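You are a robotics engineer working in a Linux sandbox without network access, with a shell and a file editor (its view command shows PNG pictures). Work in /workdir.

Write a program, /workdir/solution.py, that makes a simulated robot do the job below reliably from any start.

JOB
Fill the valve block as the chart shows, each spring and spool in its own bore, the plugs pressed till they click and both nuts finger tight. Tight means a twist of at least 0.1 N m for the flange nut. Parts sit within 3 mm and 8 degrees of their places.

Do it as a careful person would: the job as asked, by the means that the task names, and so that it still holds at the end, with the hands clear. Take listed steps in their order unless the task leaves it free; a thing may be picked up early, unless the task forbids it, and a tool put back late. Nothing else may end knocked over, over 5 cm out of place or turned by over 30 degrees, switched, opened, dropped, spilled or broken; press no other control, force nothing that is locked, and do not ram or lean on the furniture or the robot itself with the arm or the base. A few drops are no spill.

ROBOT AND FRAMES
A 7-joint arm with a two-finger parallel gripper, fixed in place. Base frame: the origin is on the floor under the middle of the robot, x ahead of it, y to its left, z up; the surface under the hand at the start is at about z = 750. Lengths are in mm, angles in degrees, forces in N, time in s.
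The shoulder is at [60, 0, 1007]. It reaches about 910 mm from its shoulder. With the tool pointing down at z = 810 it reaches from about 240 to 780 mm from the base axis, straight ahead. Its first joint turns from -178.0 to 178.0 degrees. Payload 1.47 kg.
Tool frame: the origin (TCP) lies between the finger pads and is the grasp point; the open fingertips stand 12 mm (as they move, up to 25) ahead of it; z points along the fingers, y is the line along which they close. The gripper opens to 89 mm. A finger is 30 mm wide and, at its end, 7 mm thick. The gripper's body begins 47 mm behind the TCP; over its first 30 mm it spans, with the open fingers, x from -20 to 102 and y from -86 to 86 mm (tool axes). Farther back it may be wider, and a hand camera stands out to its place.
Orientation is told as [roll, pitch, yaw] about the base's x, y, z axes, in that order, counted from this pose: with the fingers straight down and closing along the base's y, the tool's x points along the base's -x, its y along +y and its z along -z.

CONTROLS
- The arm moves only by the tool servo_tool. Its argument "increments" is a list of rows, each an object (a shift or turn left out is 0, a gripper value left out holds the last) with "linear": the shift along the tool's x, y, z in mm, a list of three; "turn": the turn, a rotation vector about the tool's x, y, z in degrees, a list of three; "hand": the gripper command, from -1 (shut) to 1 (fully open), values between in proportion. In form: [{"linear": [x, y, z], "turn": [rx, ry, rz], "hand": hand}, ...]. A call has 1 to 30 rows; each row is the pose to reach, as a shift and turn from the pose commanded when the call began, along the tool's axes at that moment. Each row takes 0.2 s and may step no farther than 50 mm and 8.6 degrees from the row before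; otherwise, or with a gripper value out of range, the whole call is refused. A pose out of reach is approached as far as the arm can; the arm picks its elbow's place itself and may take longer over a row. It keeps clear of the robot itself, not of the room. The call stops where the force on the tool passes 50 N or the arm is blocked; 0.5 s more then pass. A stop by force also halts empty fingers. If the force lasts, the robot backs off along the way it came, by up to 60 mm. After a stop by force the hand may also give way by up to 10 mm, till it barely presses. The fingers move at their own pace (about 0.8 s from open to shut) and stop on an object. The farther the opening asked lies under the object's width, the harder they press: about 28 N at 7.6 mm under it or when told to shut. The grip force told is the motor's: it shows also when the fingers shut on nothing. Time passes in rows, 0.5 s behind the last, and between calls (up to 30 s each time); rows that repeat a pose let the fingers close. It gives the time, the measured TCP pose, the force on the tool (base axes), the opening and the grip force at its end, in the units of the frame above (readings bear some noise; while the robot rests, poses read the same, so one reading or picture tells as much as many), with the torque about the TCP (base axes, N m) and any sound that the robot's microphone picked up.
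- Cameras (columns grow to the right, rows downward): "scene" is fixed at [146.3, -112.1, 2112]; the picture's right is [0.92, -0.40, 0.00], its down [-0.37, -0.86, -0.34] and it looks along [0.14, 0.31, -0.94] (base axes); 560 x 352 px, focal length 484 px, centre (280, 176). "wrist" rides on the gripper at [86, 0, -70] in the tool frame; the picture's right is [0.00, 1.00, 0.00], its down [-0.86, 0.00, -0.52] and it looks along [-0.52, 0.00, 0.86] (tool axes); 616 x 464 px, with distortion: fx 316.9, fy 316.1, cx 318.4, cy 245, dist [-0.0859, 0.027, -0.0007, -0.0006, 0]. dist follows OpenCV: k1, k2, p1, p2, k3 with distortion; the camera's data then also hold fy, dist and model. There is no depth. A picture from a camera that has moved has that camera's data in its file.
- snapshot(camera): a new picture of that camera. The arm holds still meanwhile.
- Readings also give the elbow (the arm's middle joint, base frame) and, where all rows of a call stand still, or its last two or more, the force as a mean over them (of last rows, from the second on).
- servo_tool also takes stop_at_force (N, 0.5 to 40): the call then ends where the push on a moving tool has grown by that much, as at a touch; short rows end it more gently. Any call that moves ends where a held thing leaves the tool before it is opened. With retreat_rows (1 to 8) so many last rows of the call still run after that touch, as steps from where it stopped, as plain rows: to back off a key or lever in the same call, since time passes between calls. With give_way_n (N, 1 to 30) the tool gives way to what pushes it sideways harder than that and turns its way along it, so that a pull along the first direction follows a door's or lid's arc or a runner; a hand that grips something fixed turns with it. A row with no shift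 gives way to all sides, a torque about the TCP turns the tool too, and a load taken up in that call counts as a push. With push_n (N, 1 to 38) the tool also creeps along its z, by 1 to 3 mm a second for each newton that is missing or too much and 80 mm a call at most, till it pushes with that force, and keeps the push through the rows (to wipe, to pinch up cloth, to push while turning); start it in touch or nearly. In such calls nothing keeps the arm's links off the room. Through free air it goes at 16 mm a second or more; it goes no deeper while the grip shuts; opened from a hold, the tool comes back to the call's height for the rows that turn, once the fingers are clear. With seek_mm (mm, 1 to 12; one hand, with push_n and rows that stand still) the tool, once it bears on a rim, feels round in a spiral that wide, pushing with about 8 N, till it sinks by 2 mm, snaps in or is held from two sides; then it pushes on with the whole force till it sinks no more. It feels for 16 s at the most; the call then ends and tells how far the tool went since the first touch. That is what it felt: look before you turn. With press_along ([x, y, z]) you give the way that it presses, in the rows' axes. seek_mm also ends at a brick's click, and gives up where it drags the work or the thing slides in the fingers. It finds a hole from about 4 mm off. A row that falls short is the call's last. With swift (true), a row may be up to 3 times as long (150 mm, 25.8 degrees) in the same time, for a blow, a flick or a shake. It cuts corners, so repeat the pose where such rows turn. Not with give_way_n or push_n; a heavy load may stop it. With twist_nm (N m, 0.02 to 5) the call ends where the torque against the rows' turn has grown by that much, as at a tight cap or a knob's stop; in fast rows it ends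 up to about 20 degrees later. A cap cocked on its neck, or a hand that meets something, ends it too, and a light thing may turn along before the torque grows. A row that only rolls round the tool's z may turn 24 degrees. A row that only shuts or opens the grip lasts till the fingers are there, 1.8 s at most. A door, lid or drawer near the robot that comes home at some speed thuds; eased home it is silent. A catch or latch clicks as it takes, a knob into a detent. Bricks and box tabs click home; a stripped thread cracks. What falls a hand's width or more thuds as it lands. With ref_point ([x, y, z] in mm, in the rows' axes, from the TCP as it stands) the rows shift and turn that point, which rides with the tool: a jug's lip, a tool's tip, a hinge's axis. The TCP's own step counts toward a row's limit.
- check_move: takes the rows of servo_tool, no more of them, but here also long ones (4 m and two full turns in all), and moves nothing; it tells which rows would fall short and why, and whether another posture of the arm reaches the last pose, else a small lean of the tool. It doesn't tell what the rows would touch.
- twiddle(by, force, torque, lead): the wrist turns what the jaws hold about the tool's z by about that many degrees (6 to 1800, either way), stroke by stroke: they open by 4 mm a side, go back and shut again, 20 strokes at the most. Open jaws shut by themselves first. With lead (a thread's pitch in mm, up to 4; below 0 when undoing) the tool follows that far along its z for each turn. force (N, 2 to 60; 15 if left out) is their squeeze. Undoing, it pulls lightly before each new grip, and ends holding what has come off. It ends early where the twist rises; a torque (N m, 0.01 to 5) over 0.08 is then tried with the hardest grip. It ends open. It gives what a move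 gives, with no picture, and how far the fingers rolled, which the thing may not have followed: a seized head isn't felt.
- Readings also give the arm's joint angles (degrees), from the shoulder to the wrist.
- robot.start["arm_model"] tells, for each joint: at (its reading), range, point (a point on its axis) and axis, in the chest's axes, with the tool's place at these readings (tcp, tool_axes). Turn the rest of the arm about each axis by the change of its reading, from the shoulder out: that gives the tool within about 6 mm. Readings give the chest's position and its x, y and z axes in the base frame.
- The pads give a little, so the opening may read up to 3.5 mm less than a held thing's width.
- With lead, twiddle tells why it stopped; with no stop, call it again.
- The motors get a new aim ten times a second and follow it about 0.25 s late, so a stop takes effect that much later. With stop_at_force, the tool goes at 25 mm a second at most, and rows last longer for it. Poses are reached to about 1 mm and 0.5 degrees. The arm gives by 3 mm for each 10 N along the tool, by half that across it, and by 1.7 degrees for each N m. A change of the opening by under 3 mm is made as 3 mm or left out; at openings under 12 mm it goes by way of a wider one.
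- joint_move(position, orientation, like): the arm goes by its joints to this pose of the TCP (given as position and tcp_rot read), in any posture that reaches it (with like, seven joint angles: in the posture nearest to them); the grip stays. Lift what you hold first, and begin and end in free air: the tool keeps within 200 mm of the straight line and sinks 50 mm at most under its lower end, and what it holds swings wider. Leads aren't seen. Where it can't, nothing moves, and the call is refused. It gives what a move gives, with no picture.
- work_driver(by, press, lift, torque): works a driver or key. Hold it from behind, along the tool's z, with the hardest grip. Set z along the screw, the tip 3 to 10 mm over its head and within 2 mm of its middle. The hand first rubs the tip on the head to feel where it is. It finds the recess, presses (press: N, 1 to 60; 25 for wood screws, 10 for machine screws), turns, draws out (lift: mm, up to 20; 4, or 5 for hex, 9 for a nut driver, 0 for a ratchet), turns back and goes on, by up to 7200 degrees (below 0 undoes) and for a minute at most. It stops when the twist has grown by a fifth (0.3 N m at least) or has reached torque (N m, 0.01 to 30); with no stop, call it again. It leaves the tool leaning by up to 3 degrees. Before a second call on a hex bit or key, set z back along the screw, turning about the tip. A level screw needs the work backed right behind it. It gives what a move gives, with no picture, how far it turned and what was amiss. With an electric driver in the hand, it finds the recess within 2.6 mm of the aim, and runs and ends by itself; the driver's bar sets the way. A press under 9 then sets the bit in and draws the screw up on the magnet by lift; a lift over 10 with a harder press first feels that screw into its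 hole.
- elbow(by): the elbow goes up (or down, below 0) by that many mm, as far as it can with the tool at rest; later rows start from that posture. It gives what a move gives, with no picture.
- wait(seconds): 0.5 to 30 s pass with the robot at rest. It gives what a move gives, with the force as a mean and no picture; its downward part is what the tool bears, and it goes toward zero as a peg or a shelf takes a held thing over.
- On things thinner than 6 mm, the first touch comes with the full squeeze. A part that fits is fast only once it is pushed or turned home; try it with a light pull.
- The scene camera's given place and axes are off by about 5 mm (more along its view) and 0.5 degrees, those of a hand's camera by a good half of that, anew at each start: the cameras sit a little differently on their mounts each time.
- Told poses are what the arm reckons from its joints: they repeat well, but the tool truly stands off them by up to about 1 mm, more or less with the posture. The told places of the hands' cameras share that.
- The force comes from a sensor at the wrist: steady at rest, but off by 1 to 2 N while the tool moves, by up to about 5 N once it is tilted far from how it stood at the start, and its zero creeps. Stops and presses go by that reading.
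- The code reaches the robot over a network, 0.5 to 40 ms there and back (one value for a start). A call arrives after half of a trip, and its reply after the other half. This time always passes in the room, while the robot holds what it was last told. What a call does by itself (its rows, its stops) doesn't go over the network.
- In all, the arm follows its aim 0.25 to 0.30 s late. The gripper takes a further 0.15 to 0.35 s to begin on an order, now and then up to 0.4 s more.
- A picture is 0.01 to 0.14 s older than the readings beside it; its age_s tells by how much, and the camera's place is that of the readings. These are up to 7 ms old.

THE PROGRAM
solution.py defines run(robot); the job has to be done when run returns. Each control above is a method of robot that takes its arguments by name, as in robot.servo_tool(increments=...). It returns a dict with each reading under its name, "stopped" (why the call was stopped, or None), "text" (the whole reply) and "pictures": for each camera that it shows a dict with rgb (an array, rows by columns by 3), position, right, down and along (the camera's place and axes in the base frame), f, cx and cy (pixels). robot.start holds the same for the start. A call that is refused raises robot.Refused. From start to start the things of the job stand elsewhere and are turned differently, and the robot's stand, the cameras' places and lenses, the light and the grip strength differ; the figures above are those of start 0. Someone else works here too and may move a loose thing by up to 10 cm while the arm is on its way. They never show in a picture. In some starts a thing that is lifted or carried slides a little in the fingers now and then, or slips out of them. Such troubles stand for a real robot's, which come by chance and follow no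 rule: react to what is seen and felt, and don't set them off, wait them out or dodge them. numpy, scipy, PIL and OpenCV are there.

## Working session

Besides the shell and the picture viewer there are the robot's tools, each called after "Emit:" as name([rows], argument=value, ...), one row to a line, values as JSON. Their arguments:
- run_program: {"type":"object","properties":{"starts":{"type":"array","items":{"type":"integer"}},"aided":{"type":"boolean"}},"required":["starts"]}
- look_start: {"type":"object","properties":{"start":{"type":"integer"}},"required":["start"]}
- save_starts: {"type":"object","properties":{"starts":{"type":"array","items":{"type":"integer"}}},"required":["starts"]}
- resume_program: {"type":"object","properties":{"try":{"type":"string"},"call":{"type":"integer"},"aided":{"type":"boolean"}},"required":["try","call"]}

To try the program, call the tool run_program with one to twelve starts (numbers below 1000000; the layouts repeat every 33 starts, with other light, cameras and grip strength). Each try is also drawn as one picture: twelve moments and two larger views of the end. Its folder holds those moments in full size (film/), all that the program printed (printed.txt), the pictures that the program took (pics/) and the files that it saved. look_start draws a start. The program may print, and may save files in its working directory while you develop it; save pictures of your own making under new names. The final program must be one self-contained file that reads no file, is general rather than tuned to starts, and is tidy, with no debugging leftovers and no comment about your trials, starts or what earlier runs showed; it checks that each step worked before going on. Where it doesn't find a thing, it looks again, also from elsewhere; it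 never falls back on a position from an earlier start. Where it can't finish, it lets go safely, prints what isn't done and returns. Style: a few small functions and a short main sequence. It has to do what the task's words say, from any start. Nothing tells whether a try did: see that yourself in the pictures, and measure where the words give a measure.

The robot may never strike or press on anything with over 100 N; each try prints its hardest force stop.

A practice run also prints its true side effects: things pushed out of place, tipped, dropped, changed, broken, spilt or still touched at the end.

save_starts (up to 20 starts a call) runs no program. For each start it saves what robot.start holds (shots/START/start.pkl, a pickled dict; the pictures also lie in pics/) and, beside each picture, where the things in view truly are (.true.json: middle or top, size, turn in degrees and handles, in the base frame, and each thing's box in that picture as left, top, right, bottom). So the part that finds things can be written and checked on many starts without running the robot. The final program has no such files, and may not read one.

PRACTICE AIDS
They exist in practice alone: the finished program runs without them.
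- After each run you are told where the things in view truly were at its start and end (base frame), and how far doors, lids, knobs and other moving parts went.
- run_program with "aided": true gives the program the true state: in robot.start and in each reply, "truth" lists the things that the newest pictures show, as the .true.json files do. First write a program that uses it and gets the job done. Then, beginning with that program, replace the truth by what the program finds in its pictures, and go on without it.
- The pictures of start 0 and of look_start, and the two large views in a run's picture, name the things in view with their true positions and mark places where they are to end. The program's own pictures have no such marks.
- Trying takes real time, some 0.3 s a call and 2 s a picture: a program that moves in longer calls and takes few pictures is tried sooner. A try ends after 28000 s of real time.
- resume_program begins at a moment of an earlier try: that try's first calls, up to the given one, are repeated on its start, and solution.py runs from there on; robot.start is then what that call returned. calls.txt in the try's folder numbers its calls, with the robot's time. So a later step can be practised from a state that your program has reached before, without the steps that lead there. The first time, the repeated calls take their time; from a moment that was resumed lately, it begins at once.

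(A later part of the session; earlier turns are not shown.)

Emit:
run_program(starts=[12,13,14,15,16,17,18,19,20,21,22], aided=true)

```text
start 12: the program ran to its end; ended at 49 s after 37 calls; force stops 0; side effects: none; picture: runs/010_start12/film.png
truly, at the start (base frame, mm): purple spring middle [448.0, 425.0, 757.0], turned 121.0 degrees; gold spool middle [491.0, 504.0, 771.0], turned -123.0 degrees; blue spring middle [639.0, 116.0, 763.0], turned -141.0 degrees; silver spool middle [642.0, 338.0, 769.0], turned -22.0 degrees; yellow spring middle [630.0, 443.0, 760.0], turned -8.0 degrees; red spool middle [432.0, 510.0, 772.0], turned 99.0 degrees; green spring middle [489.0, 124.0, 762.0], turned 42.0 degrees; black spool middle [447.0, 355.0, 758.0], turned -90.0 degrees; retaining bar middle [485.0, -115.0, 764.0], turned -90.0 degrees; bore plug middle [390.0, 176.0, 760.0], turned -151.0 degrees; bore plug middle [576.0, -125.0, 760.0], turned 117.0 degrees; bore plug middle [419.0, 81.0, 760.0], turned 42.0 degrees; bore plug middle [625.0, -8.0, 760.0], turned 37.0 degrees; flange nut middle [437.0, 154.0, 755.0], turned -144.0 degrees; flange nut middle [516.0, 67.0, 755.0], turned 27.0 degrees; seal kit middle [480.0, 560.0, 759.0], turned -4.0 degrees
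truly, at the end (base frame, mm): purple spring middle [448.0, 425.0, 757.0], turned 121.0 degrees; gold spool middle [491.0, 504.0, 771.0], turned -123.0 degrees; blue spring middle [639.0, 116.0, 763.0], turned -141.0 degrees; silver spool middle [642.0, 338.0, 769.0], turned -22.0 degrees; yellow spring middle [630.0, 443.0, 760.0], turned -8.0 degrees; red spool middle [432.0, 510.0, 772.0], turned 99.0 degrees; green spring middle [489.0, 124.0, 762.0], turned 42.0 degrees; black spool middle [447.0, 355.0, 758.0], turned -90.0 degrees; retaining bar middle [485.0, -115.0, 764.0], turned -90.0 degrees; bore plug middle [390.0, 176.0, 760.0], turned -151.0 degrees; bore plug middle [576.0, -125.0, 760.0], turned 117.0 degrees; bore plug middle [419.0, 81.0, 760.0], turned 42.0 degrees; bore plug middle [625.0, -8.0, 760.0], turned 37.0 degrees; flange nut middle [437.0, 154.0, 755.0], turned -144.0 degrees; flange nut middle [516.0, 67.0, 755.0], turned 27.0 degrees; seal kit middle [480.0, 560.0, 759.0], turned -4.0 degrees

start 13: the program ran to its end; ended at 50 s after 37 calls; force stops 0; side effects: none; picture: runs/010_start13/film.png
truly, at the start (base frame, mm): purple spring middle [102.0, 544.0, 761.0], turned -84.0 degrees; gold spool middle [141.0, 434.0, 771.0], turned -178.0 degrees; blue spring middle [-69.0, 701.0, 763.0], turned 38.0 degrees; silver spool middle [374.0, 506.0, 769.0], turned -160.0 degrees; yellow spring middle [126.0, 790.0, 760.0], turned -120.0 degrees; red spool middle [-27.0, 509.0, 772.0], turned -16.0 degrees; green spring middle [273.0, 432.0, 762.0], turned 102.0 degrees; black spool middle [141.0, 681.0, 770.0], turned -105.0 degrees; retaining bar middle [353.0, 332.0, 764.0], turned -45.0 degrees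; bore plug middle [344.0, 169.0, 760.0], turned -91.0 degrees; bore plug middle [497.0, 337.0, 760.0], turned 91.0 degrees; bore plug middle [325.0, 557.0, 760.0], turned -154.0 degrees; bore plug middle [497.0, 212.0, 760.0], turned 74.0 degrees; flange nut middle [229.0, 371.0, 755.0], turned -108.0 degrees; flange nut middle [275.0, 305.0, 755.0], turned 98.0 degrees
truly, at the end (base frame, mm): purple spring middle [102.0, 544.0, 761.0], turned -84.0 degrees; gold spool middle [141.0, 434.0, 771.0], turned -178.0 degrees; blue spring middle [-69.0, 701.0, 763.0], turned 38.0 degrees; silver spool middle [374.0, 506.0, 769.0], turned -160.0 degrees; yellow spring middle [126.0, 790.0, 760.0], turned -120.0 degrees; red spool middle [-27.0, 509.0, 772.0], turned -16.0 degrees; green spring middle [273.0, 432.0, 762.0], turned 102.0 degrees; black spool middle [141.0, 681.0, 770.0], turned -105.0 degrees; retaining bar middle [353.0, 332.0, 764.0], turned -45.0 degrees; bore plug middle [344.0, 169.0, 760.0], turned -91.0 degrees; bore plug middle [497.0, 337.0, 760.0], turned 91.0 degrees; bore plug middle [325.0, 557.0, 760.0], turned -154.0 degrees; bore plug middle [497.0, 212.0, 760.0], turned 74.0 degrees; flange nut middle [229.0, 371.0, 755.0], turned -108.0 degrees; flange nut middle [275.0, 305.0, 755.0], turned 98.0 degrees; seal kit middle [-127.0, 806.0, 759.0], turned 41.0 degrees
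truly, parts that move: blue mailer right lid wing turns from 90 (shut) to 0 (open) degrees: 0 at the start, 0 to 0 on the way, 0 at the end; blue mailer right inner wall turns from 90 (shut) to 0 (open) degrees: 0 at the start, 0 to 0 on the way, 0 at the end

start 14: the program ran to its end; ended at 52 s after 37 calls; force stops 0; side effects: none; picture: runs/010_start14/film.png
truly, at the start (base frame, mm): purple spring middle [413.0, 464.0, 765.0], turned 86.0 degrees; gold spool middle [366.0, 712.0, 771.0], turned -79.0 degrees; blue spring middle [236.0, 482.0, 763.0], turned -175.0 degrees; silver spool middle [246.0, 651.0, 769.0], turned 9.0 degrees; red spool middle [549.0, 535.0, 772.0], turned -24.0 degrees; green spring middle [490.0, 332.0, 762.0], turned 88.0 degrees; black spool middle [314.0, 483.0, 768.0], turned -156.0 degrees; retaining bar middle [672.0, 226.0, 764.0], turned -45.0 degrees; bore plug middle [797.0, 94.0, 760.0], turned -95.0 degrees; bore plug middle [711.0, 112.0, 760.0], turned -117.0 degrees; bore plug middle [555.0, 217.0, 760.0], turned 175.0 degrees; bore plug middle [415.0, 357.0, 760.0], turned 173.0 degrees; flange nut middle [596.0, 129.0, 755.0], turned 91.0 degrees; flange nut middle [522.0, 363.0, 755.0], turned -3.0 degrees
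truly, at the end (base frame, mm): purple spring middle [413.0, 464.0, 765.0], turned 86.0 degrees; gold spool middle [366.0, 712.0, 771.0], turned -79.0 degrees; blue spring middle [236.0, 482.0, 763.0], turned -175.0 degrees; silver spool middle [246.0, 651.0, 769.0], turned 9.0 degrees; yellow spring middle [440.0, 579.0, 760.0], turned -53.0 degrees; red spool middle [549.0, 535.0, 772.0], turned -24.0 degrees; green spring middle [490.0, 332.0, 762.0], turned 88.0 degrees; black spool middle [314.0, 483.0, 768.0], turned -156.0 degrees; retaining bar middle [672.0, 226.0, 764.0], turned -45.0 degrees; bore plug middle [797.0, 94.0, 760.0], turned -95.0 degrees; bore plug middle [711.0, 112.0, 760.0], turned -117.0 degrees; bore plug middle [555.0, 217.0, 760.0], turned 175.0 degrees; bore plug middle [415.0, 357.0, 760.0], turned 173.0 degrees; flange nut middle [596.0, 129.0, 755.0], turned 91.0 degrees; flange nut middle [522.0, 363.0, 755.0], turned -3.0 degrees; seal kit middle [191.0, 700.0, 759.0], turned 41.0 degrees
truly, parts that move: blue mailer right inner wall turns from 90 (shut) to 0 (open) degrees: 0 at the start, 0 to 0 on the way, 0 at the end

start 15: the program ran to its end; ended at 50 s after 37 calls; force stops 0; side effects: none; picture: runs/010_start15/film.png
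truly, at the start (base frame, mm): purple spring middle [368.0, 338.0, 761.0], turned 176.0 degrees; gold spool middle [492.0, 410.0, 771.0], turned -148.0 degrees; blue spring middle [407.0, 277.0, 763.0], turned -96.0 degrees; silver spool middle [444.0, 177.0, 769.0], turned -147.0 degrees; yellow spring middle [495.0, 479.0, 760.0], turned -169.0 degrees; red spool middle [410.0, 431.0, 772.0], turned 11.0 degrees; green spring middle [466.0, 248.0, 762.0], turned 52.0 degrees; black spool middle [600.0, 555.0, 770.0], turned 31.0 degrees; retaining bar middle [435.0, 35.0, 764.0], turned -90.0 degrees; bore plug middle [564.0, 388.0, 760.0], turned 91.0 degrees; bore plug middle [516.0, -102.0, 760.0], turned 105.0 degrees; bore plug middle [365.0, 47.0, 760.0], turned 167.0 degrees; flange nut middle [561.0, 94.0, 755.0], turned 20.0 degrees; flange nut middle [569.0, 216.0, 755.0], turned -34.0 degrees; pinion pin middle [370.0, -194.0, 772.0], turned -90.0 degrees; planet pinion middle [465.0, -225.0, 760.0], turned -83.0 degrees
truly, at the end (base frame, mm): purple spring middle [368.0, 338.0, 761.0], turned 176.0 degrees; gold spool middle [492.0, 410.0, 771.0], turned -148.0 degrees; blue spring middle [407.0, 277.0, 763.0], turned -96.0 degrees; silver spool middle [444.0, 177.0, 769.0], turned -147.0 degrees; yellow spring middle [495.0, 479.0, 760.0], turned -169.0 degrees; red spool middle [410.0, 431.0, 772.0], turned 11.0 degrees; green spring middle [466.0, 248.0, 762.0], turned 52.0 degrees; black spool middle [600.0, 555.0, 770.0], turned 31.0 degrees; retaining bar middle [435.0, 35.0, 764.0], turned -90.0 degrees; bore plug middle [564.0, 388.0, 760.0], turned 91.0 degrees; bore plug middle [302.0, 110.0, 760.0], turned 156.0 degrees; bore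 plug middle [516.0, -102.0, 760.0], turned 105.0 degrees; bore plug middle [365.0, 47.0, 760.0], turned 167.0 degrees; flange nut middle [561.0, 94.0, 755.0], turned 20.0 degrees; flange nut middle [569.0, 216.0, 755.0], turned -34.0 degrees; seal kit middle [430.0, 710.0, 759.0], turned -4.0 degrees
truly, parts that move: blue mailer right inner wall turns from 90 (shut) to 0 (open) degrees: 0 at the start, 0 to 0 on the way, 0 at the end; blue mailer right wall top turns from 90 (shut) to 0 (open) degrees: 0 at the start, 0 to 0 on the way, 0 at the end; blue mailer right front ear turns from 90 (shut) to 0 (open) degrees: -0 at the start, -0 to -0 on the way, -0 at the end

start 16: the program ran to its end; ended at 50 s after 37 calls; force stops 0; side effects: none; picture: runs/010_start16/film.png
truly, at the start (base frame, mm): purple spring middle [322.0, 626.0, 761.0], turned -47.0 degrees; gold spool middle [192.0, 461.0, 771.0], turned 162.0 degrees; blue spring middle [426.0, 398.0, 763.0], turned -176.0 degrees; silver spool middle [394.0, 546.0, 759.0], turned -133.0 degrees; yellow spring middle [140.0, 491.0, 760.0], turned 80.0 degrees; red spool middle [457.0, 558.0, 772.0], turned 5.0 degrees; green spring middle [371.0, 258.0, 762.0], turned -56.0 degrees; black spool middle [545.0, 488.0, 770.0], turned 137.0 degrees; retaining bar middle [601.0, 226.0, 764.0], turned -45.0 degrees; bore plug middle [304.0, 377.0, 760.0], turned 19.0 degrees; bore plug middle [719.0, 245.0, 760.0], turned 3.0 degrees; bore plug middle [664.0, 396.0, 760.0], turned -28.0 degrees; bore plug middle [402.0, 327.0, 760.0], turned 7.0 degrees; flange nut middle [581.0, 318.0, 755.0], turned -120.0 degrees; flange nut middle [350.0, 305.0, 755.0], turned 128.0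 degrees
truly, at the end (base frame, mm): purple spring middle [322.0, 626.0, 761.0], turned -47.0 degrees; gold spool middle [192.0, 461.0, 771.0], turned 162.0 degrees; blue spring middle [426.0, 398.0, 763.0], turned -176.0 degrees; silver spool middle [394.0, 546.0, 759.0], turned -133.0 degrees; yellow spring middle [140.0, 491.0, 760.0], turned 80.0 degrees; red spool middle [457.0, 558.0, 772.0], turned 5.0 degrees; green spring middle [371.0, 258.0, 762.0], turned -56.0 degrees; black spool middle [545.0, 488.0, 770.0], turned 137.0 degrees; retaining bar middle [601.0, 226.0, 764.0], turned -45.0 degrees; bore plug middle [304.0, 377.0, 760.0], turned 19.0 degrees; bore plug middle [719.0, 245.0, 760.0], turned 3.0 degrees; bore plug middle [664.0, 396.0, 760.0], turned -28.0 degrees; bore plug middle [402.0, 327.0, 760.0], turned 7.0 degrees; flange nut middle [581.0, 318.0, 755.0], turned -120.0 degrees; flange nut middle [350.0, 305.0, 755.0], turned 128.0 degrees; seal kit middle [120.0, 700.0, 759.0], turned 41.0 degrees
truly, parts that move: blue mailer right inner wall turns from 90 (shut) to 0 (open) degrees: 0 at the start, 0 to 0 on the way, 0 at the end

start 17: the program ran to its end; ended at 50 s after 37 calls; force stops 0; side effects: none; picture: runs/010_start17/film.png
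truly, at the start (base frame, mm): purple spring middle [421.0, 212.0, 761.0], turned 134.0 degrees; gold spool middle [521.0, 290.0, 771.0], turned 62.0 degrees; blue spring middle [410.0, 423.0, 763.0], turned -45.0 degrees; silver spool middle [263.0, 358.0, 769.0], turned -87.0 degrees; yellow spring middle [464.0, 297.0, 760.0], turned 2.0 degrees; red spool middle [435.0, 648.0, 772.0], turned -43.0 degrees; green spring middle [479.0, 586.0, 762.0], turned -75.0 degrees; black spool middle [187.0, 464.0, 770.0], turned -82.0 degrees; retaining bar middle [636.0, 191.0, 764.0], turned -45.0 degrees; bore plug middle [831.0, 188.0, 760.0], turned 63.0 degrees; bore plug middle [604.0, 102.0, 760.0], turned 88.0 degrees; bore plug middle [775.0, 135.0, 760.0], turned 45.0 degrees; bore plug middle [438.0, 375.0, 760.0], turned -17.0 degrees; flange nut middle [480.0, 336.0, 755.0], turned -112.0 degrees; seal kit middle [156.0, 665.0, 759.0], turned 41.0 degrees
truly, at the end (base frame, mm): purple spring middle [421.0, 212.0, 761.0], turned 134.0 degrees; gold spool middle [521.0, 290.0, 771.0], turned 62.0 degrees; blue spring middle [410.0, 423.0, 763.0], turned -45.0 degrees; silver spool middle [263.0, 358.0, 769.0], turned -87.0 degrees; yellow spring middle [464.0, 297.0, 760.0], turned 2.0 degrees; red spool middle [435.0, 648.0, 772.0], turned -43.0 degrees; green spring middle [479.0, 586.0, 762.0], turned -75.0 degrees; black spool middle [187.0, 464.0, 770.0], turned -82.0 degrees; retaining bar middle [636.0, 191.0, 764.0], turned -45.0 degrees; bore plug middle [831.0, 188.0, 760.0], turned 63.0 degrees; bore plug middle [604.0, 102.0, 760.0], turned 88.0 degrees; bore plug middle [775.0, 135.0, 760.0], turned 45.0 degrees; bore plug middle [438.0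, 375.0, 760.0], turned -17.0 degrees; flange nut middle [480.0, 336.0, 755.0], turned -112.0 degrees; flange nut middle [684.0, 352.0, 755.0], turned 81.0 degrees; seal kit middle [156.0, 665.0, 759.0], turned 41.0 degrees
truly, parts that move: blue mailer right inner wall turns from 90 (shut) to 0 (open) degrees: 0 at the start, 0 to 0 on the way, 0 at the end; blue mailer right wall top turns from 90 (shut) to 0 (open) degrees: 0 at the start, 0 to 0 on the way, 0 at the end

start 18: the program ran to its end; ended at 53 s after 37 calls; force stops 0; side effects: none; picture: runs/010_start18/film.png
truly, at the start (base frame, mm): purple spring middle [330.0, 536.0, 757.0], turned -108.0 degrees; blue spring middle [583.0, 313.0, 763.0], turned 135.0 degrees; silver spool middle [277.0, 443.0, 769.0], turned 76.0 degrees; yellow spring middle [330.0, 500.0, 760.0], turned -13.0 degrees; red spool middle [304.0, 394.0, 772.0], turned 12.0 degrees; green spring middle [441.0, 574.0, 762.0], turned -34.0 degrees; black spool middle [602.0, 209.0, 770.0], turned 176.0 degrees; retaining bar middle [742.0, 156.0, 764.0], turned -45.0 degrees; bore plug middle [660.0, 80.0, 760.0], turned -10.0 degrees; bore plug middle [573.0, 253.0, 760.0], turned 173.0 degrees; bore plug middle [858.0, 213.0, 760.0], turned -179.0 degrees; bore plug middle [637.0, 131.0, 760.0], turned -89.0 degrees; flange nut middle [566.0, 360.0, 755.0], turned -87.0 degrees; flange nut middle [740.0, 235.0, 755.0], turned -148.0 degrees
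truly, at the end (base frame, mm): purple spring middle [330.0, 536.0, 757.0], turned -108.0 degrees; blue spring middle [583.0, 313.0, 763.0], turned 135.0 degrees; silver spool middle [277.0, 443.0, 769.0], turned 76.0 degrees; yellow spring middle [330.0, 500.0, 760.0], turned -13.0 degrees; green spring middle [441.0, 574.0, 762.0], turned -34.0 degrees; black spool middle [602.0, 209.0, 770.0], turned 176.0 degrees; retaining bar middle [742.0, 156.0, 764.0], turned -45.0 degrees; bore plug middle [660.0, 80.0, 760.0], turned -10.0 degrees; bore plug middle [573.0, 253.0, 760.0], turned 173.0 degrees; bore plug middle [858.0, 213.0, 760.0], turned -179.0 degrees; bore plug middle [637.0, 131.0, 760.0], turned -89.0 degrees; flange nut middle [566.0, 360.0, 755.0], turned -87.0 degrees; flange nut middle [740.0, 235.0, 755.0], turned -148.0 degrees; seal kit middle [262.0, 629.0, 759.0], turned 41.0 degrees; valve chart middle [789.0, 524.0, 908.0], turned -62.0 degrees

start 19: the program ran to its end; ended at 54 s after 37 calls; force stops 0; side effects: none; picture: runs/010_start19/film.png
truly, at the start (base frame, mm): purple spring middle [395.0, 308.0, 761.0], turned 131.0 degrees; gold spool middle [172.0, 484.0, 771.0], turned 36.0 degrees; blue spring middle [361.0, 295.0, 763.0], turned 127.0 degrees; silver spool middle [431.0, 607.0, 769.0], turned -170.0 degrees; yellow spring middle [436.0, 318.0, 760.0], turned 71.0 degrees; red spool middle [475.0, 353.0, 772.0], turned 75.0 degrees; green spring middle [269.0, 384.0, 762.0], turned -142.0 degrees; black spool middle [286.0, 481.0, 770.0], turned 40.0 degrees; retaining bar middle [636.0, 191.0, 764.0], turned -45.0 degrees; bore plug middle [523.0, 178.0, 760.0], turned -103.0 degrees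; bore plug middle [733.0, 168.0, 760.0], turned 42.0 degrees; bore plug middle [448.0, 251.0, 760.0], turned 139.0 degrees; bore plug middle [502.0, 312.0, 760.0], turned 113.0 degrees; flange nut middle [648.0, 414.0, 755.0], turned -144.0 degrees; flange nut middle [428.0, 405.0, 755.0], turned 148.0 degrees
truly, at the end (base frame, mm): purple spring middle [395.0, 308.0, 761.0], turned 131.0 degrees; gold spool middle [172.0, 484.0, 771.0], turned 36.0 degrees; blue spring middle [361.0, 295.0, 763.0], turned 127.0 degrees; silver spool middle [431.0, 607.0, 769.0], turned -170.0 degrees; yellow spring middle [436.0, 318.0, 760.0], turned 71.0 degrees; red spool middle [475.0, 353.0, 772.0], turned 75.0 degrees; green spring middle [269.0, 384.0, 762.0], turned -142.0 degrees; black spool middle [286.0, 481.0, 770.0], turned 40.0 degrees; retaining bar middle [636.0, 191.0, 764.0], turned -45.0 degrees; bore plug middle [523.0, 178.0, 760.0], turned -103.0 degrees; bore plug middle [733.0, 168.0, 760.0], turned 42.0 degrees; bore plug middle [448.0, 251.0, 760.0], turned 139.0 degrees; bore plug middle [502.0, 312.0, 760.0], turned 113.0 degrees; flange nut middle [648.0, 414.0, 755.0], turned -144.0 degrees; flange nut middle [428.0, 405.0, 755.0], turned 148.0 degrees; seal kit middle [156.0, 665.0, 759.0], turned 41.0 degrees

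start 20: the program ran to its end; ended at 52 s after 37 calls; force stops 0; side effects: none; picture: runs/010_start20/film.png
truly, at the start (base frame, mm): purple spring middle [630.0, -1.0, 761.0], turned 142.0 degrees; gold spool middle [415.0, 261.0, 771.0], turned -96.0 degrees; blue spring middle [415.0, 225.0, 763.0], turned 19.0 degrees; silver spool middle [689.0, 105.0, 769.0], turned -30.0 degrees; red spool middle [472.0, 249.0, 772.0], turned 49.0 degrees; green spring middle [379.0, 284.0, 762.0], turned 69.0 degrees; black spool middle [492.0, 206.0, 770.0], turned -89.0 degrees; retaining bar middle [535.0, -65.0, 764.0], turned -90.0 degrees; bore plug middle [686.0, 267.0, 760.0], turned -86.0 degrees; bore plug middle [412.0, 164.0, 760.0], turned 175.0 degrees; bore plug middle [425.0, 36.0, 760.0], turned -171.0 degrees; bore plug middle [708.0, -154.0, 760.0], turned -97.0 degrees; flange nut middle [607.0, -41.0, 755.0], turned -41.0 degrees; flange nut middle [559.0, 196.0, 755.0], turned -4.0 degrees; pinion pin middle [470.0, -294.0, 772.0], turned -90.0 degrees; pinion pin middle [470.0, -338.0, 772.0], turned -90.0 degrees
truly, at the end (base frame, mm): purple spring middle [630.0, -1.0, 761.0], turned 142.0 degrees; gold spool middle [415.0, 261.0, 771.0], turned -96.0 degrees; blue spring middle [415.0, 225.0, 763.0], turned 19.0 degrees; silver spool middle [689.0, 105.0, 769.0], turned -30.0 degrees; yellow spring middle [423.0, 397.0, 760.0], turned 34.0 degrees; red spool middle [472.0, 249.0, 772.0], turned 49.0 degrees; green spring middle [379.0, 284.0, 762.0], turned 69.0 degrees; black spool middle [492.0, 206.0, 770.0], turned -89.0 degrees; retaining bar middle [535.0, -65.0, 764.0], turned -90.0 degrees; bore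 plug middle [686.0, 267.0, 760.0], turned -86.0 degrees; bore plug middle [412.0, 164.0, 760.0], turned 175.0 degrees; bore plug middle [425.0, 36.0, 760.0], turned -171.0 degrees; bore plug middle [708.0, -154.0, 760.0], turned -97.0 degrees; flange nut middle [607.0, -41.0, 755.0], turned -41.0 degrees; flange nut middle [559.0, 196.0, 755.0], turned -4.0 degrees; seal kit middle [530.0, 610.0, 759.0], turned -4.0 degrees

start 21: the program ran to its end; ended at 51 s after 37 calls; force stops 0; side effects: none; picture: runs/010_start21/film.png
truly, at the start (base frame, mm): purple spring middle [193.0, 584.0, 761.0], turned 114.0 degrees; gold spool middle [184.0, 674.0, 771.0], turned 78.0 degrees; blue spring middle [192.0, 305.0, 763.0], turned -165.0 degrees; silver spool middle [177.0, 462.0, 769.0], turned 82.0 degrees; yellow spring middle [128.0, 403.0, 760.0], turned -112.0 degrees; red spool middle [289.0, 566.0, 772.0], turned 62.0 degrees; green spring middle [136.0, 656.0, 762.0], turned 102.0 degrees; black spool middle [507.0, 316.0, 758.0], turned 50.0 degrees; retaining bar middle [495.0, 191.0, 764.0], turned -45.0 degrees; bore plug middle [497.0, 18.0, 760.0], turned 162.0 degrees; bore plug middle [279.0, 284.0, 760.0], turned 131.0 degrees; bore plug middle [283.0, 413.0, 760.0], turned -82.0 degrees; bore plug middle [545.0, 356.0, 760.0], turned 73.0 degrees; flange nut middle [505.0, 102.0, 755.0], turned 62.0 degrees; flange nut middle [384.0, 296.0, 755.0], turned 14.0 degrees; valve chart middle [504.0, 594.0, 908.0], turned -45.0 degrees
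truly, at the end (base frame, mm): purple spring middle [193.0, 584.0, 761.0], turned 114.0 degrees; gold spool middle [184.0, 674.0, 771.0], turned 78.0 degrees; blue spring middle [192.0, 305.0, 763.0], turned -165.0 degrees; silver spool middle [177.0, 462.0, 769.0], turned 82.0 degrees; yellow spring middle [128.0, 403.0, 760.0], turned -112.0 degrees; red spool middle [289.0, 566.0, 772.0], turned 62.0 degrees; green spring middle [136.0, 656.0, 762.0], turned 102.0 degrees; black spool middle [507.0, 316.0, 758.0], turned 50.0 degrees; retaining bar middle [495.0, 191.0, 764.0], turned -45.0 degrees; bore plug middle [497.0, 18.0, 760.0], turned 162.0 degrees; bore plug middle [279.0, 284.0, 760.0], turned 131.0 degrees; bore plug middle [283.0, 413.0, 760.0], turned -82.0 degrees; bore plug middle [545.0, 356.0, 760.0], turned 73.0 degrees; flange nut middle [505.0, 102.0, 755.0], turned 62.0 degrees; flange nut middle [384.0, 296.0, 755.0], turned 14.0 degrees; valve chart middle [504.0, 594.0, 908.0], turned -45.0 degrees

start 22: the program ran to its end; ended at 49 s after 37 calls; force stops 0; side effects: none; picture: runs/010_start22/film.png
truly, at the start (base frame, mm): purple spring middle [131.0, 544.0, 757.0], turned -166.0 degrees; blue spring middle [370.0, 166.0, 763.0], turned -34.0 degrees; silver spool middle [556.0, 417.0, 769.0], turned -77.0 degrees; yellow spring middle [344.0, 490.0, 760.0], turned -127.0 degrees; red spool middle [283.0, 642.0, 772.0], turned -136.0 degrees; green spring middle [400.0, 552.0, 762.0], turned 56.0 degrees; black spool middle [274.0, 705.0, 770.0], turned -15.0 degrees; retaining bar middle [566.0, 191.0, 764.0], turned -45.0 degrees; bore plug middle [409.0, 204.0, 760.0], turned 51.0 degrees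; bore plug middle [405.0, 306.0, 760.0], turned -78.0 degrees; bore plug middle [419.0, 361.0, 760.0], turned -60.0 degrees; bore plug middle [592.0, 277.0, 760.0], turned 129.0 degrees; flange nut middle [353.0, 376.0, 755.0], turned 6.0 degrees; flange nut middle [503.0, 64.0, 755.0], turned 95.0 degrees
truly, at the end (base frame, mm): purple spring middle [131.0, 544.0, 757.0], turned -166.0 degrees; gold spool middle [93.0, 464.0, 771.0], turned 174.0 degrees; blue spring middle [370.0, 166.0, 763.0], turned -34.0 degrees; silver spool middle [556.0, 417.0, 769.0], turned -77.0 degrees; yellow spring middle [344.0, 490.0, 760.0], turned -127.0 degrees; red spool middle [283.0, 642.0, 772.0], turned -136.0 degrees; green spring middle [400.0, 552.0, 762.0], turned 56.0 degrees; black spool middle [274.0, 705.0, 770.0], turned -15.0 degrees; retaining bar middle [566.0, 191.0, 764.0], turned -45.0 degrees; bore plug middle [409.0, 204.0, 760.0], turned 51.0 degrees; bore plug middle [405.0, 306.0, 760.0], turned -78.0 degrees; bore plug middle [419.0, 361.0, 760.0], turned -60.0 degrees; bore plug middle [592.0, 277.0, 760.0], turned 129.0 degrees; flange nut middle [353.0, 376.0, 755.0], turned 6.0 degrees; flange nut middle [503.0, 64.0, 755.0], turned 95.0 degrees; seal kit middle [85.0, 665.0, 759.0], turned 41.0 degrees
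truly, parts that move: blue mailer right inner wall turns from 90 (shut) to 0 (open) degrees: 0 at the start, 0 to 0 on the way, 0 at the end; blue mailer right wall top turns from 90 (shut) to 0 (open) degrees: 0 at the start, 0 to 0 on the way, 0 at the end; blue mailer right back ear turns from 90 (shut) to 0 (open) degrees: 0 at the start, 0 to 0 on the way, 0 at the end; blue mailer right front ear turns from 90 (shut) to 0 (open) degrees: -0 at the start, -0 to -0 on the way, -0 at the end
```

View /workdir/start0/pics/000_scene.png

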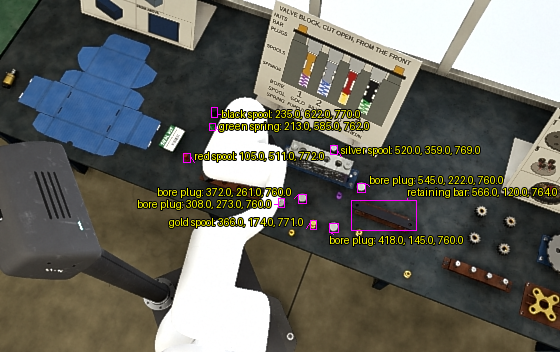

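Emit:
run_program(starts=[23,24,25,26,27,28,29,30,31,32], aided=true)

```text
start 23: the program ran to its end; ended at 50 s after 37 calls; force stops 0; side effects: none; picture: runs/011_start23/film.png
truly, at the start (base frame, mm): purple spring middle [405.0, 592.0, 761.0], turned 147.0 degrees; gold spool middle [536.0, 438.0, 771.0], turned -147.0 degrees; blue spring middle [599.0, 537.0, 763.0], turned 59.0 degrees; silver spool middle [422.0, 461.0, 769.0], turned 62.0 degrees; yellow spring middle [492.0, 441.0, 760.0], turned -28.0 degrees; red spool middle [670.0, 595.0, 772.0], turned 79.0 degrees; green spring middle [388.0, 344.0, 762.0], turned -73.0 degrees; black spool middle [546.0, 701.0, 758.0], turned -180.0 degrees; retaining bar middle [535.0, 135.0, 764.0], turned -90.0 degrees; bore plug middle [541.0, 392.0, 760.0], turned 156.0 degrees; bore plug middle [626.0, 129.0, 760.0], turned -26.0 degrees; bore plug middle [427.0, 142.0, 760.0], turned 6.0 degrees; bore plug middle [718.0, 33.0, 760.0], turned -62.0 degrees; flange nut middle [480.0, 4.0, 755.0], turned -171.0 degrees; flange nut middle [535.0, 297.0, 755.0], turned -48.0 degrees; valve chart middle [817.0, 336.0, 908.0], turned -94.0 degrees
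truly, at the end (base frame, mm): purple spring middle [405.0, 592.0, 761.0], turned 147.0 degrees; gold spool middle [536.0, 438.0, 771.0], turned -147.0 degrees; blue spring middle [599.0, 537.0, 763.0], turned 59.0 degrees; silver spool middle [422.0, 461.0, 769.0], turned 62.0 degrees; yellow spring middle [492.0, 441.0, 760.0], turned -28.0 degrees; red spool middle [670.0, 595.0, 772.0], turned 79.0 degrees; green spring middle [388.0, 344.0, 762.0], turned -73.0 degrees; black spool middle [546.0, 701.0, 758.0], turned -180.0 degrees; retaining bar middle [535.0, 135.0, 764.0], turned -90.0 degrees; bore plug middle [541.0, 392.0, 760.0], turned 156.0 degrees; bore plug middle [626.0, 129.0, 760.0], turned -26.0 degrees; bore plug middle [427.0, 142.0, 760.0], turned 6.0 degrees; bore plug middle [718.0, 33.0, 760.0], turned -62.0 degrees; flange nut middle [480.0, 4.0, 755.0], turned -171.0 degrees; flange nut middle [535.0, 297.0, 755.0], turned -48.0 degrees; seal kit middle [530.0, 810.0, 759.0], turned -4.0 degrees
truly, parts that move: blue mailer right inner wall turns from 90 (shut) to 0 (open) degrees: 0 at the start, 0 to 0 on the way, 0 at the end; blue mailer right wall top turns from 90 (shut) to 0 (open) degrees: 0 at the start, 0 to 0 on the way, 0 at the end; blue mailer right front ear turns from 90 (shut) to 0 (open) degrees: -0 at the start, -0 to -0 on the way, -0 at the end; blue mailer right outer wall turns from 90 (shut) to 0 (open) degrees: -0 at the start, -0 to -0 on the way, -0 at the end

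start 24: the program ran to its end; ended at 50 s after 37 calls; force stops 0; side effects: none; picture: runs/011_start24/film.png
truly, at the start (base frame, mm): purple spring middle [136.0, 483.0, 761.0], turned -18.0 degrees; gold spool middle [388.0, 443.0, 771.0], turned -161.0 degrees; blue spring middle [255.0, 339.0, 763.0], turned 144.0 degrees; silver spool middle [408.0, 275.0, 769.0], turned -145.0 degrees; yellow spring middle [653.0, 207.0, 760.0], turned 44.0 degrees; red spool middle [333.0, 529.0, 772.0], turned 82.0 degrees; green spring middle [372.0, 203.0, 762.0], turned 167.0 degrees; black spool middle [466.0, 304.0, 770.0], turned -82.0 degrees; retaining bar middle [636.0, 120.0, 764.0], turned -45.0 degrees; bore plug middle [519.0, 437.0, 760.0], turned -111.0 degrees; bore plug middle [608.0, 30.0, 760.0], turned 10.0 degrees; bore plug middle [745.0, 161.0, 760.0], turned -46.0 degrees; bore plug middle [685.0, -45.0, 760.0], turned 152.0 degrees; flange nut middle [422.0, 207.0, 755.0], turned 43.0 degrees; seal kit middle [156.0, 594.0, 759.0], turned 41.0 degrees
truly, at the end (base frame, mm): purple spring middle [136.0, 483.0, 761.0], turned -18.0 degrees; gold spool middle [388.0, 443.0, 771.0], turned -161.0 degrees; blue spring middle [255.0, 339.0, 763.0], turned 144.0 degrees; silver spool middle [408.0, 275.0, 769.0], turned -145.0 degrees; yellow spring middle [653.0, 207.0, 760.0], turned 44.0 degrees; red spool middle [333.0, 529.0, 772.0], turned 82.0 degrees; green spring middle [372.0, 203.0, 762.0], turned 167.0 degrees; black spool middle [466.0, 304.0, 770.0], turned -82.0 degrees; retaining bar middle [636.0, 120.0, 764.0], turned -45.0 degrees; bore plug middle [519.0, 437.0, 760.0], turned -111.0 degrees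; bore plug middle [608.0, 30.0, 760.0], turned 10.0 degrees; bore plug middle [745.0, 161.0, 760.0], turned -46.0 degrees; bore plug middle [685.0, -45.0, 760.0], turned 152.0 degrees; flange nut middle [662.0, 252.0, 755.0], turned 106.0 degrees; flange nut middle [422.0, 207.0, 755.0], turned 43.0 degrees; seal kit middle [156.0, 594.0, 759.0], turned 41.0 degrees
truly, parts that move: blue mailer right inner wall turns from 90 (shut) to 0 (open) degrees: 0 at the start, 0 to 0 on the way, 0 at the end; blue mailer right wall top turns from 90 (shut) to 0 (open) degrees: 0 at the start, 0 to 0 on the way, 0 at the end; blue mailer right back ear turns from 90 (shut) to 0 (open) degrees: 0 at the start, 0 to 0 on the way, 0 at the end; blue mailer right front ear turns from 90 (shut) to 0 (open) degrees: -0 at the start, -0 to -0 on the way, -0 at the end

start 25: the program ran to its end; ended at 50 s after 37 calls; force stops 0; side effects: none; picture: runs/011_start25/film.png
truly, at the start (base frame, mm): purple spring middle [250.0, 442.0, 757.0], turned -14.0 degrees; gold spool middle [371.0, 430.0, 771.0], turned -72.0 degrees; blue spring middle [378.0, 232.0, 763.0], turned 96.0 degrees; silver spool middle [380.0, 498.0, 769.0], turned 16.0 degrees; yellow spring middle [470.0, 163.0, 760.0], turned -39.0 degrees; red spool middle [265.0, 290.0, 772.0], turned 64.0 degrees; green spring middle [227.0, 349.0, 762.0], turned -98.0 degrees; black spool middle [305.0, 569.0, 770.0], turned -65.0 degrees; retaining bar middle [672.0, 85.0, 764.0], turned -45.0 degrees; bore plug middle [469.0, 283.0, 760.0], turned -28.0 degrees; bore plug middle [699.0, 188.0, 760.0], turned 32.0 degrees; bore plug middle [661.0, 295.0, 760.0], turned -94.0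 degrees; bore plug middle [537.0, 143.0, 760.0], turned 26.0 degrees; flange nut middle [423.0, 156.0, 755.0], turned -70.0 degrees; flange nut middle [561.0, 45.0, 755.0], turned -135.0 degrees; seal kit middle [191.0, 559.0, 759.0], turned 41.0 degrees
truly, at the end (base frame, mm): purple spring middle [250.0, 442.0, 757.0], turned -14.0 degrees; gold spool middle [371.0, 430.0, 771.0], turned -72.0 degrees; blue spring middle [378.0, 232.0, 763.0], turned 96.0 degrees; silver spool middle [380.0, 498.0, 769.0], turned 16.0 degrees; yellow spring middle [470.0, 163.0, 760.0], turned -39.0 degrees; red spool middle [265.0, 290.0, 772.0], turned 64.0 degrees; green spring middle [227.0, 349.0, 762.0], turned -98.0 degrees; black spool middle [305.0, 569.0, 770.0], turned -65.0 degrees; retaining bar middle [672.0, 85.0, 764.0], turned -45.0 degrees; bore plug middle [469.0, 283.0, 760.0], turned -28.0 degrees; bore plug middle [699.0, 188.0, 760.0], turned 32.0 degrees; bore plug middle [661.0, 295.0, 760.0], turned -94.0 degrees; bore plug middle [537.0, 143.0, 760.0], turned 26.0 degrees; flange nut middle [423.0, 156.0, 755.0], turned -70.0 degrees; flange nut middle [561.0, 45.0, 755.0], turned -135.0 degrees; seal kit middle [191.0, 559.0, 759.0], turned 41.0 degrees

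start 26: the program ran to its end; ended at 51 s after 37 calls; force stops 0; side effects: none; picture: runs/011_start26/film.png
truly, at the start (base frame, mm): purple spring middle [139.0, 567.0, 761.0], turned -161.0 degrees; gold spool middle [172.0, 404.0, 771.0], turned 175.0 degrees; blue spring middle [179.0, 599.0, 763.0], turned -106.0 degrees; silver spool middle [402.0, 304.0, 769.0], turned 136.0 degrees; yellow spring middle [508.0, 62.0, 760.0], turned 4.0 degrees; red spool middle [416.0, 511.0, 772.0], turned -4.0 degrees; green spring middle [381.0, 474.0, 762.0], turned 15.0 degrees; black spool middle [208.0, 382.0, 770.0], turned 151.0 degrees; retaining bar middle [601.0, 156.0, 764.0], turned -45.0 degrees; bore plug middle [635.0, 223.0, 760.0], turned -139.0 degrees; bore plug middle [584.0, 44.0, 760.0], turned -28.0 degrees; bore plug middle [750.0, 336.0, 760.0], turned 83.0 degrees; bore plug middle [617.0, 10.0, 760.0], turned -26.0 degrees; flange nut middle [716.0, 68.0, 755.0], turned -101.0 degrees
truly, at the end (base frame, mm): purple spring middle [139.0, 567.0, 761.0], turned -161.0 degrees; gold spool middle [172.0, 404.0, 771.0], turned 175.0 degrees; blue spring middle [179.0, 599.0, 763.0], turned -106.0 degrees; silver spool middle [402.0, 304.0, 769.0], turned 136.0 degrees; yellow spring middle [508.0, 62.0, 760.0], turned 4.0 degrees; red spool middle [416.0, 511.0, 772.0], turned -4.0 degrees; green spring middle [381.0, 474.0, 762.0], turned 15.0 degrees; black spool middle [208.0, 382.0, 770.0], turned 151.0 degrees; retaining bar middle [601.0, 156.0, 764.0], turned -45.0 degrees; bore plug middle [635.0, 223.0, 760.0], turned -139.0 degrees; bore plug middle [750.0, 336.0, 760.0], turned 83.0 degrees; bore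 plug middle [617.0, 10.0, 760.0], turned -26.0 degrees; valve chart middle [590.0, 591.0, 908.0], turned -55.0 degrees; seal kit middle [120.0, 629.0, 759.0], turned 41.0 degrees
truly, parts that move: blue mailer right inner wall turns from 90 (shut) to 0 (open) degrees: 0 at the start, 0 to 0 on the way, 0 at the end; blue mailer right wall top turns from 90 (shut) to 0 (open) degrees: 0 at the start, 0 to 0 on the way, 0 at the end; blue mailer right front ear turns from 90 (shut) to 0 (open) degrees: -0 at the start, -0 to -0 on the way, -0 at the end

start 27: the program ran to its end; ended at 51 s after 37 calls; force stops 0; side effects: none; picture: runs/011_start27/film.png
truly, at the start (base frame, mm): purple spring middle [466.0, 32.0, 761.0], turned -52.0 degrees; gold spool middle [664.0, 42.0, 757.0], turned 103.0 degrees; blue spring middle [456.0, 126.0, 763.0], turned -103.0 degrees; silver spool middle [394.0, 42.0, 769.0], turned 53.0 degrees; yellow spring middle [580.0, 370.0, 760.0], turned -24.0 degrees; red spool middle [403.0, 234.0, 772.0], turned -70.0 degrees; green spring middle [676.0, 311.0, 762.0], turned 31.0 degrees; black spool middle [433.0, 297.0, 770.0], turned 80.0 degrees; retaining bar middle [535.0, -165.0, 764.0], turned -90.0 degrees; bore plug middle [654.0, -306.0, 760.0], turned 30.0 degrees; bore plug middle [692.0, -72.0, 760.0], turned 107.0 degrees; bore plug middle [522.0, -298.0, 760.0], turned -41.0 degrees; bore plug middle [474.0, 74.0, 760.0], turned 157.0 degrees; flange nut middle [646.0, 262.0, 755.0], turned 13.0 degrees; flange nut middle [621.0, -188.0, 755.0], turned 36.0 degrees
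truly, at the end (base frame, mm): purple spring middle [466.0, 32.0, 761.0], turned -52.0 degrees; gold spool middle [664.0, 42.0, 757.0], turned 103.0 degrees; blue spring middle [456.0, 126.0, 763.0], turned -103.0 degrees; silver spool middle [394.0, 42.0, 769.0], turned 53.0 degrees; yellow spring middle [580.0, 370.0, 760.0], turned -24.0 degrees; red spool middle [403.0, 234.0, 772.0], turned -70.0 degrees; green spring middle [676.0, 311.0, 762.0], turned 31.0 degrees; black spool middle [433.0, 297.0, 770.0], turned 80.0 degrees; retaining bar middle [535.0, -165.0, 764.0], turned -90.0 degrees; bore plug middle [654.0, -306.0, 760.0], turned 30.0 degrees; bore plug middle [692.0, -72.0, 760.0], turned 107.0 degrees; bore plug middle [522.0, -298.0, 760.0], turned -41.0 degrees; bore plug middle [474.0, 74.0, 760.0], turned 157.0 degrees; flange nut middle [646.0, 262.0, 755.0], turned 13.0 degrees; flange nut middle [621.0, -188.0, 755.0], turned 36.0 degrees; seal kit middle [530.0, 510.0, 759.0], turned -4.0 degrees

start 28: the program ran to its end; ended at 50 s after 37 calls; force stops 0; side effects: none; picture: runs/011_start28/film.png
truly, at the start (base frame, mm): purple spring middle [405.0, 445.0, 761.0], turned 63.0 degrees; gold spool middle [450.0, 221.0, 771.0], turned -72.0 degrees; blue spring middle [495.0, 521.0, 763.0], turned 86.0 degrees; silver spool middle [460.0, 59.0, 769.0], turned -157.0 degrees; yellow spring middle [705.0, 476.0, 760.0], turned -118.0 degrees; red spool middle [612.0, 318.0, 772.0], turned 96.0 degrees; green spring middle [528.0, 246.0, 762.0], turned 176.0 degrees; black spool middle [415.0, 364.0, 770.0], turned -69.0 degrees; retaining bar middle [535.0, -65.0, 764.0], turned -90.0 degrees;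 bore plug middle [671.0, 156.0, 760.0], turned 26.0 degrees; bore plug middle [804.0, -121.0, 760.0], turned 55.0 degrees; bore plug middle [409.0, -138.0, 760.0], turned -104.0 degrees; bore plug middle [632.0, 2.0, 760.0], turned -12.0 degrees; flange nut middle [442.0, -82.0, 755.0], turned -80.0 degrees
truly, at the end (base frame, mm): purple spring middle [405.0, 445.0, 761.0], turned 63.0 degrees; gold spool middle [450.0, 221.0, 771.0], turned -72.0 degrees; blue spring middle [495.0, 521.0, 763.0], turned 86.0 degrees; silver spool middle [460.0, 59.0, 769.0], turned -157.0 degrees; yellow spring middle [705.0, 476.0, 760.0], turned -118.0 degrees; red spool middle [612.0, 318.0, 772.0], turned 96.0 degrees; green spring middle [528.0, 246.0, 762.0], turned 176.0 degrees; black spool middle [415.0, 364.0, 770.0], turned -69.0 degrees; retaining bar middle [535.0, -65.0, 764.0], turned -90.0 degrees; bore plug middle [671.0, 156.0, 760.0], turned 26.0 degrees; bore plug middle [804.0, -121.0, 760.0], turned 55.0 degrees; bore plug middle [409.0, -138.0, 760.0], turned -104.0 degrees; bore plug middle [632.0, 2.0, 760.0], turned -12.0 degrees; flange nut middle [442.0, -82.0, 755.0], turned -80.0 degrees; flange nut middle [682.0, 79.0, 755.0], turned 111.0 degrees; seal kit middle [530.0, 610.0, 759.0], turned -4.0 degrees
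truly, parts that move: blue mailer right inner wall turns from 90 (shut) to 0 (open) degrees: 0 at the start, 0 to 0 on the way, 0 at the end; blue mailer right wall top turns from 90 (shut) to 0 (open) degrees: 0 at the start, 0 to 0 on the way, 0 at the end

start 29: the program ran to its end; ended at 51 s after 37 calls; force stops 0; side effects: none; picture: runs/011_start29/film.png
truly, at the start (base frame, mm): purple spring middle [471.0, 286.0, 761.0], turned 100.0 degrees; gold spool middle [429.0, 573.0, 771.0], turned 107.0 degrees; blue spring middle [360.0, 228.0, 763.0], turned -52.0 degrees; silver spool middle [431.0, 539.0, 769.0], turned -77.0 degrees; yellow spring middle [352.0, 329.0, 760.0], turned 130.0 degrees; red spool middle [437.0, 265.0, 772.0], turned 117.0 degrees; green spring middle [507.0, 227.0, 762.0], turned 73.0 degrees; black spool middle [352.0, 423.0, 770.0], turned 112.0 degrees; retaining bar middle [485.0, -15.0, 764.0], turned -90.0 degrees; bore plug middle [428.0, 44.0, 760.0], turned -88.0 degrees; bore plug middle [459.0, 161.0, 760.0], turned -174.0 degrees; bore plug middle [388.0, 153.0, 760.0], turned -97.0 degrees; bore plug middle [575.0, -46.0, 760.0], turned 47.0 degrees; flange nut middle [563.0, 55.0, 755.0], turned 0.0 degrees; flange nut middle [372.0, 99.0, 755.0], turned 9.0 degrees; valve chart middle [777.0, 94.0, 908.0], turned -78.0 degrees
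truly, at the end (base frame, mm): purple spring middle [471.0, 286.0, 761.0], turned 100.0 degrees; gold spool middle [429.0, 573.0, 771.0], turned 107.0 degrees; blue spring middle [360.0, 228.0, 763.0], turned -52.0 degrees; silver spool middle [431.0, 539.0, 769.0], turned -77.0 degrees; yellow spring middle [352.0, 329.0, 760.0], turned 130.0 degrees; red spool middle [437.0, 265.0, 772.0], turned 117.0 degrees; green spring middle [507.0, 227.0, 762.0], turned 73.0 degrees; black spool middle [352.0, 423.0, 770.0], turned 112.0 degrees; retaining bar middle [485.0, -15.0, 764.0], turned -90.0 degrees; bore plug middle [428.0, 44.0, 760.0], turned -88.0 degrees; bore plug middle [459.0, 161.0, 760.0], turned -174.0 degrees; bore plug middle [388.0, 153.0, 760.0], turned -97.0 degrees; flange nut middle [563.0, 55.0, 755.0], turned 0.0 degrees; flange nut middle [372.0, 99.0, 755.0], turned 9.0 degrees; seal kit middle [480.0, 660.0, 759.0], turned -4.0 degrees

start 30: the program ran to its end; ended at 49 s after 37 calls; force stops 0; side effects: none; picture: runs/011_start30/film.png
truly, at the start (base frame, mm): purple spring middle [482.0, 281.0, 761.0], turned 67.0 degrees; gold spool middle [576.0, -37.0, 771.0], turned -111.0 degrees; blue spring middle [436.0, 69.0, 763.0], turned 97.0 degrees; silver spool middle [729.0, -158.0, 769.0], turned 31.0 degrees; yellow spring middle [465.0, 205.0, 760.0], turned 44.0 degrees; red spool middle [644.0, 26.0, 778.0], turned -100.0 degrees; green spring middle [421.0, 182.0, 762.0], turned 84.0 degrees; black spool middle [455.0, -95.0, 770.0], turned -82.0 degrees; retaining bar middle [585.0, -315.0, 764.0], turned -90.0 degrees; bore plug middle [480.0, -22.0, 760.0], turned 147.0 degrees; bore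 plug middle [483.0, -471.0, 760.0], turned -165.0 degrees; bore plug middle [585.0, -89.0, 760.0], turned 11.0 degrees; bore plug middle [503.0, -175.0, 760.0], turned 140.0 degrees; flange nut middle [451.0, -292.0, 755.0], turned 75.0 degrees; flange nut middle [546.0, -473.0, 755.0], turned 38.0 degrees
truly, at the end (base frame, mm): purple spring middle [482.0, 281.0, 761.0], turned 67.0 degrees; gold spool middle [576.0, -37.0, 771.0], turned -111.0 degrees; blue spring middle [436.0, 69.0, 763.0], turned 97.0 degrees; silver spool middle [729.0, -158.0, 769.0], turned 31.0 degrees; yellow spring middle [465.0, 205.0, 760.0], turned 44.0 degrees; red spool middle [644.0, 26.0, 778.0], turned -100.0 degrees; black spool middle [455.0, -95.0, 770.0], turned -82.0 degrees; retaining bar middle [585.0, -315.0, 764.0], turned -90.0 degrees; bore plug middle [480.0, -22.0, 760.0], turned 147.0 degrees; bore plug middle [483.0, -471.0, 760.0], turned -165.0 degrees; bore plug middle [585.0, -89.0, 760.0], turned 11.0 degrees; bore plug middle [503.0, -175.0, 760.0], turned 140.0 degrees; flange nut middle [451.0, -292.0, 755.0], turned 75.0 degrees; flange nut middle [546.0, -473.0, 755.0], turned 38.0 degrees; seal kit middle [580.0, 360.0, 759.0], turned -4.0 degrees; valve chart middle [894.0, -50.0, 908.0], turned -102.0 degrees
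truly, parts that move: blue mailer right inner wall turns from 90 (shut) to 0 (open) degrees: 0 at the start, 0 to 0 on the way, 0 at the end

start 31: the program ran to its end; ended at 53 s after 37 calls; force stops 0; side effects: none; picture: runs/011_start31/film.png
truly, at the start (base frame, mm): purple spring middle [205.0, 503.0, 761.0], turned -74.0 degrees; gold spool middle [422.0, 300.0, 771.0], turned -36.0 degrees; blue spring middle [270.0, 432.0, 763.0], turned 59.0 degrees; silver spool middle [505.0, 223.0, 769.0], turned -97.0 degrees; yellow spring middle [646.0, 236.0, 760.0], turned 150.0 degrees; red spool middle [356.0, 325.0, 772.0], turned -24.0 degrees; green spring middle [512.0, 385.0, 758.0], turned 52.0 degrees; black spool middle [597.0, 277.0, 770.0], turned 9.0 degrees; retaining bar middle [742.0, 156.0, 764.0], turned -45.0 degrees; bore plug middle [807.0, 192.0, 760.0], turned 103.0 degrees; bore plug middle [491.0, 319.0, 760.0], turned -66.0 degrees; bore plug middle [535.0, 265.0, 760.0], turned -53.0 degrees; bore plug middle [799.0, 22.0, 760.0], turned -42.0 degrees; flange nut middle [647.0, 154.0, 755.0], turned -59.0 degrees; flange nut middle [526.0, 184.0, 755.0], turned -19.0 degrees
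truly, at the end (base frame, mm): purple spring middle [205.0, 503.0, 761.0], turned -74.0 degrees; gold spool middle [422.0, 300.0, 771.0], turned -36.0 degrees; blue spring middle [270.0, 432.0, 763.0], turned 59.0 degrees; silver spool middle [505.0, 223.0, 769.0], turned -97.0 degrees; yellow spring middle [646.0, 236.0, 760.0], turned 150.0 degrees; red spool middle [356.0, 325.0, 772.0], turned -24.0 degrees; green spring middle [512.0, 385.0, 758.0], turned 52.0 degrees; black spool middle [597.0, 277.0, 770.0], turned 9.0 degrees; retaining bar middle [742.0, 156.0, 764.0], turned -45.0 degrees; bore plug middle [807.0, 192.0, 760.0], turned 103.0 degrees; bore plug middle [491.0, 319.0, 760.0], turned -66.0 degrees; bore plug middle [535.0, 265.0, 760.0], turned -53.0 degrees; bore plug middle [799.0, 22.0, 760.0], turned -42.0 degrees; flange nut middle [647.0, 154.0, 755.0], turned -59.0 degrees; flange nut middle [526.0, 184.0, 755.0], turned -19.0 degrees; seal kit middle [262.0, 629.0, 759.0], turned 41.0 degrees
truly, parts that move: blue mailer right inner wall turns from 90 (shut) to 0 (open) degrees: 0 at the start, 0 to 0 on the way, 0 at the end

start 32: the program ran to its end; ended at 51 s after 37 calls; force stops 0; side effects: none; picture: runs/011_start32/film.png
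truly, at the start (base frame, mm): purple spring middle [421.0, 519.0, 761.0], turned -154.0 degrees; gold spool middle [579.0, 269.0, 771.0], turned 96.0 degrees; blue spring middle [507.0, 322.0, 763.0], turned 21.0 degrees; silver spool middle [229.0, 442.0, 769.0], turned 15.0 degrees; yellow spring middle [428.0, 328.0, 760.0], turned 151.0 degrees; red spool middle [277.0, 490.0, 772.0], turned 85.0 degrees; green spring middle [513.0, 275.0, 762.0], turned -62.0 degrees; black spool middle [484.0, 225.0, 770.0], turned 172.0 degrees; retaining bar middle [707.0, 120.0, 764.0], turned -45.0 degrees; bore plug middle [527.0, 113.0, 760.0], turned -159.0 degrees; bore plug middle [519.0, 179.0, 760.0], turned -68.0 degrees; bore plug middle [653.0, -16.0, 760.0], turned -4.0 degrees; bore plug middle [625.0, 240.0, 760.0], turned 106.0 degrees; flange nut middle [460.0, 465.0, 755.0], turned 171.0 degrees; flange nut middle [584.0, 174.0, 755.0], turned 71.0 degrees
truly, at the end (base frame, mm): purple spring middle [421.0, 519.0, 761.0], turned -154.0 degrees; gold spool middle [579.0, 269.0, 771.0], turned 96.0 degrees; blue spring middle [507.0, 322.0, 763.0], turned 21.0 degrees; silver spool middle [229.0, 442.0, 769.0], turned 15.0 degrees; yellow spring middle [428.0, 328.0, 760.0], turned 151.0 degrees; red spool middle [277.0, 490.0, 772.0], turned 85.0 degrees; green spring middle [513.0, 275.0, 762.0], turned -62.0 degrees; black spool middle [484.0, 225.0, 770.0], turned 172.0 degrees; retaining bar middle [707.0, 120.0, 764.0], turned -45.0 degrees; bore plug middle [527.0, 113.0, 760.0], turned -159.0 degrees; bore plug middle [519.0, 179.0, 760.0], turned -68.0 degrees; bore plug middle [653.0, -16.0, 760.0], turned -4.0 degrees; bore plug middle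 [625.0, 240.0, 760.0], turned 106.0 degrees; flange nut middle [460.0, 465.0, 755.0], turned 171.0 degrees; flange nut middle [584.0, 174.0, 755.0], turned 71.0 degrees; seal kit middle [226.0, 594.0, 759.0], turned 41.0 degrees
truly, parts that move: blue mailer right inner wall turns from 90 (shut) to 0 (open) degrees: 0 at the start, 0 to 0 on the way, 0 at the end
```

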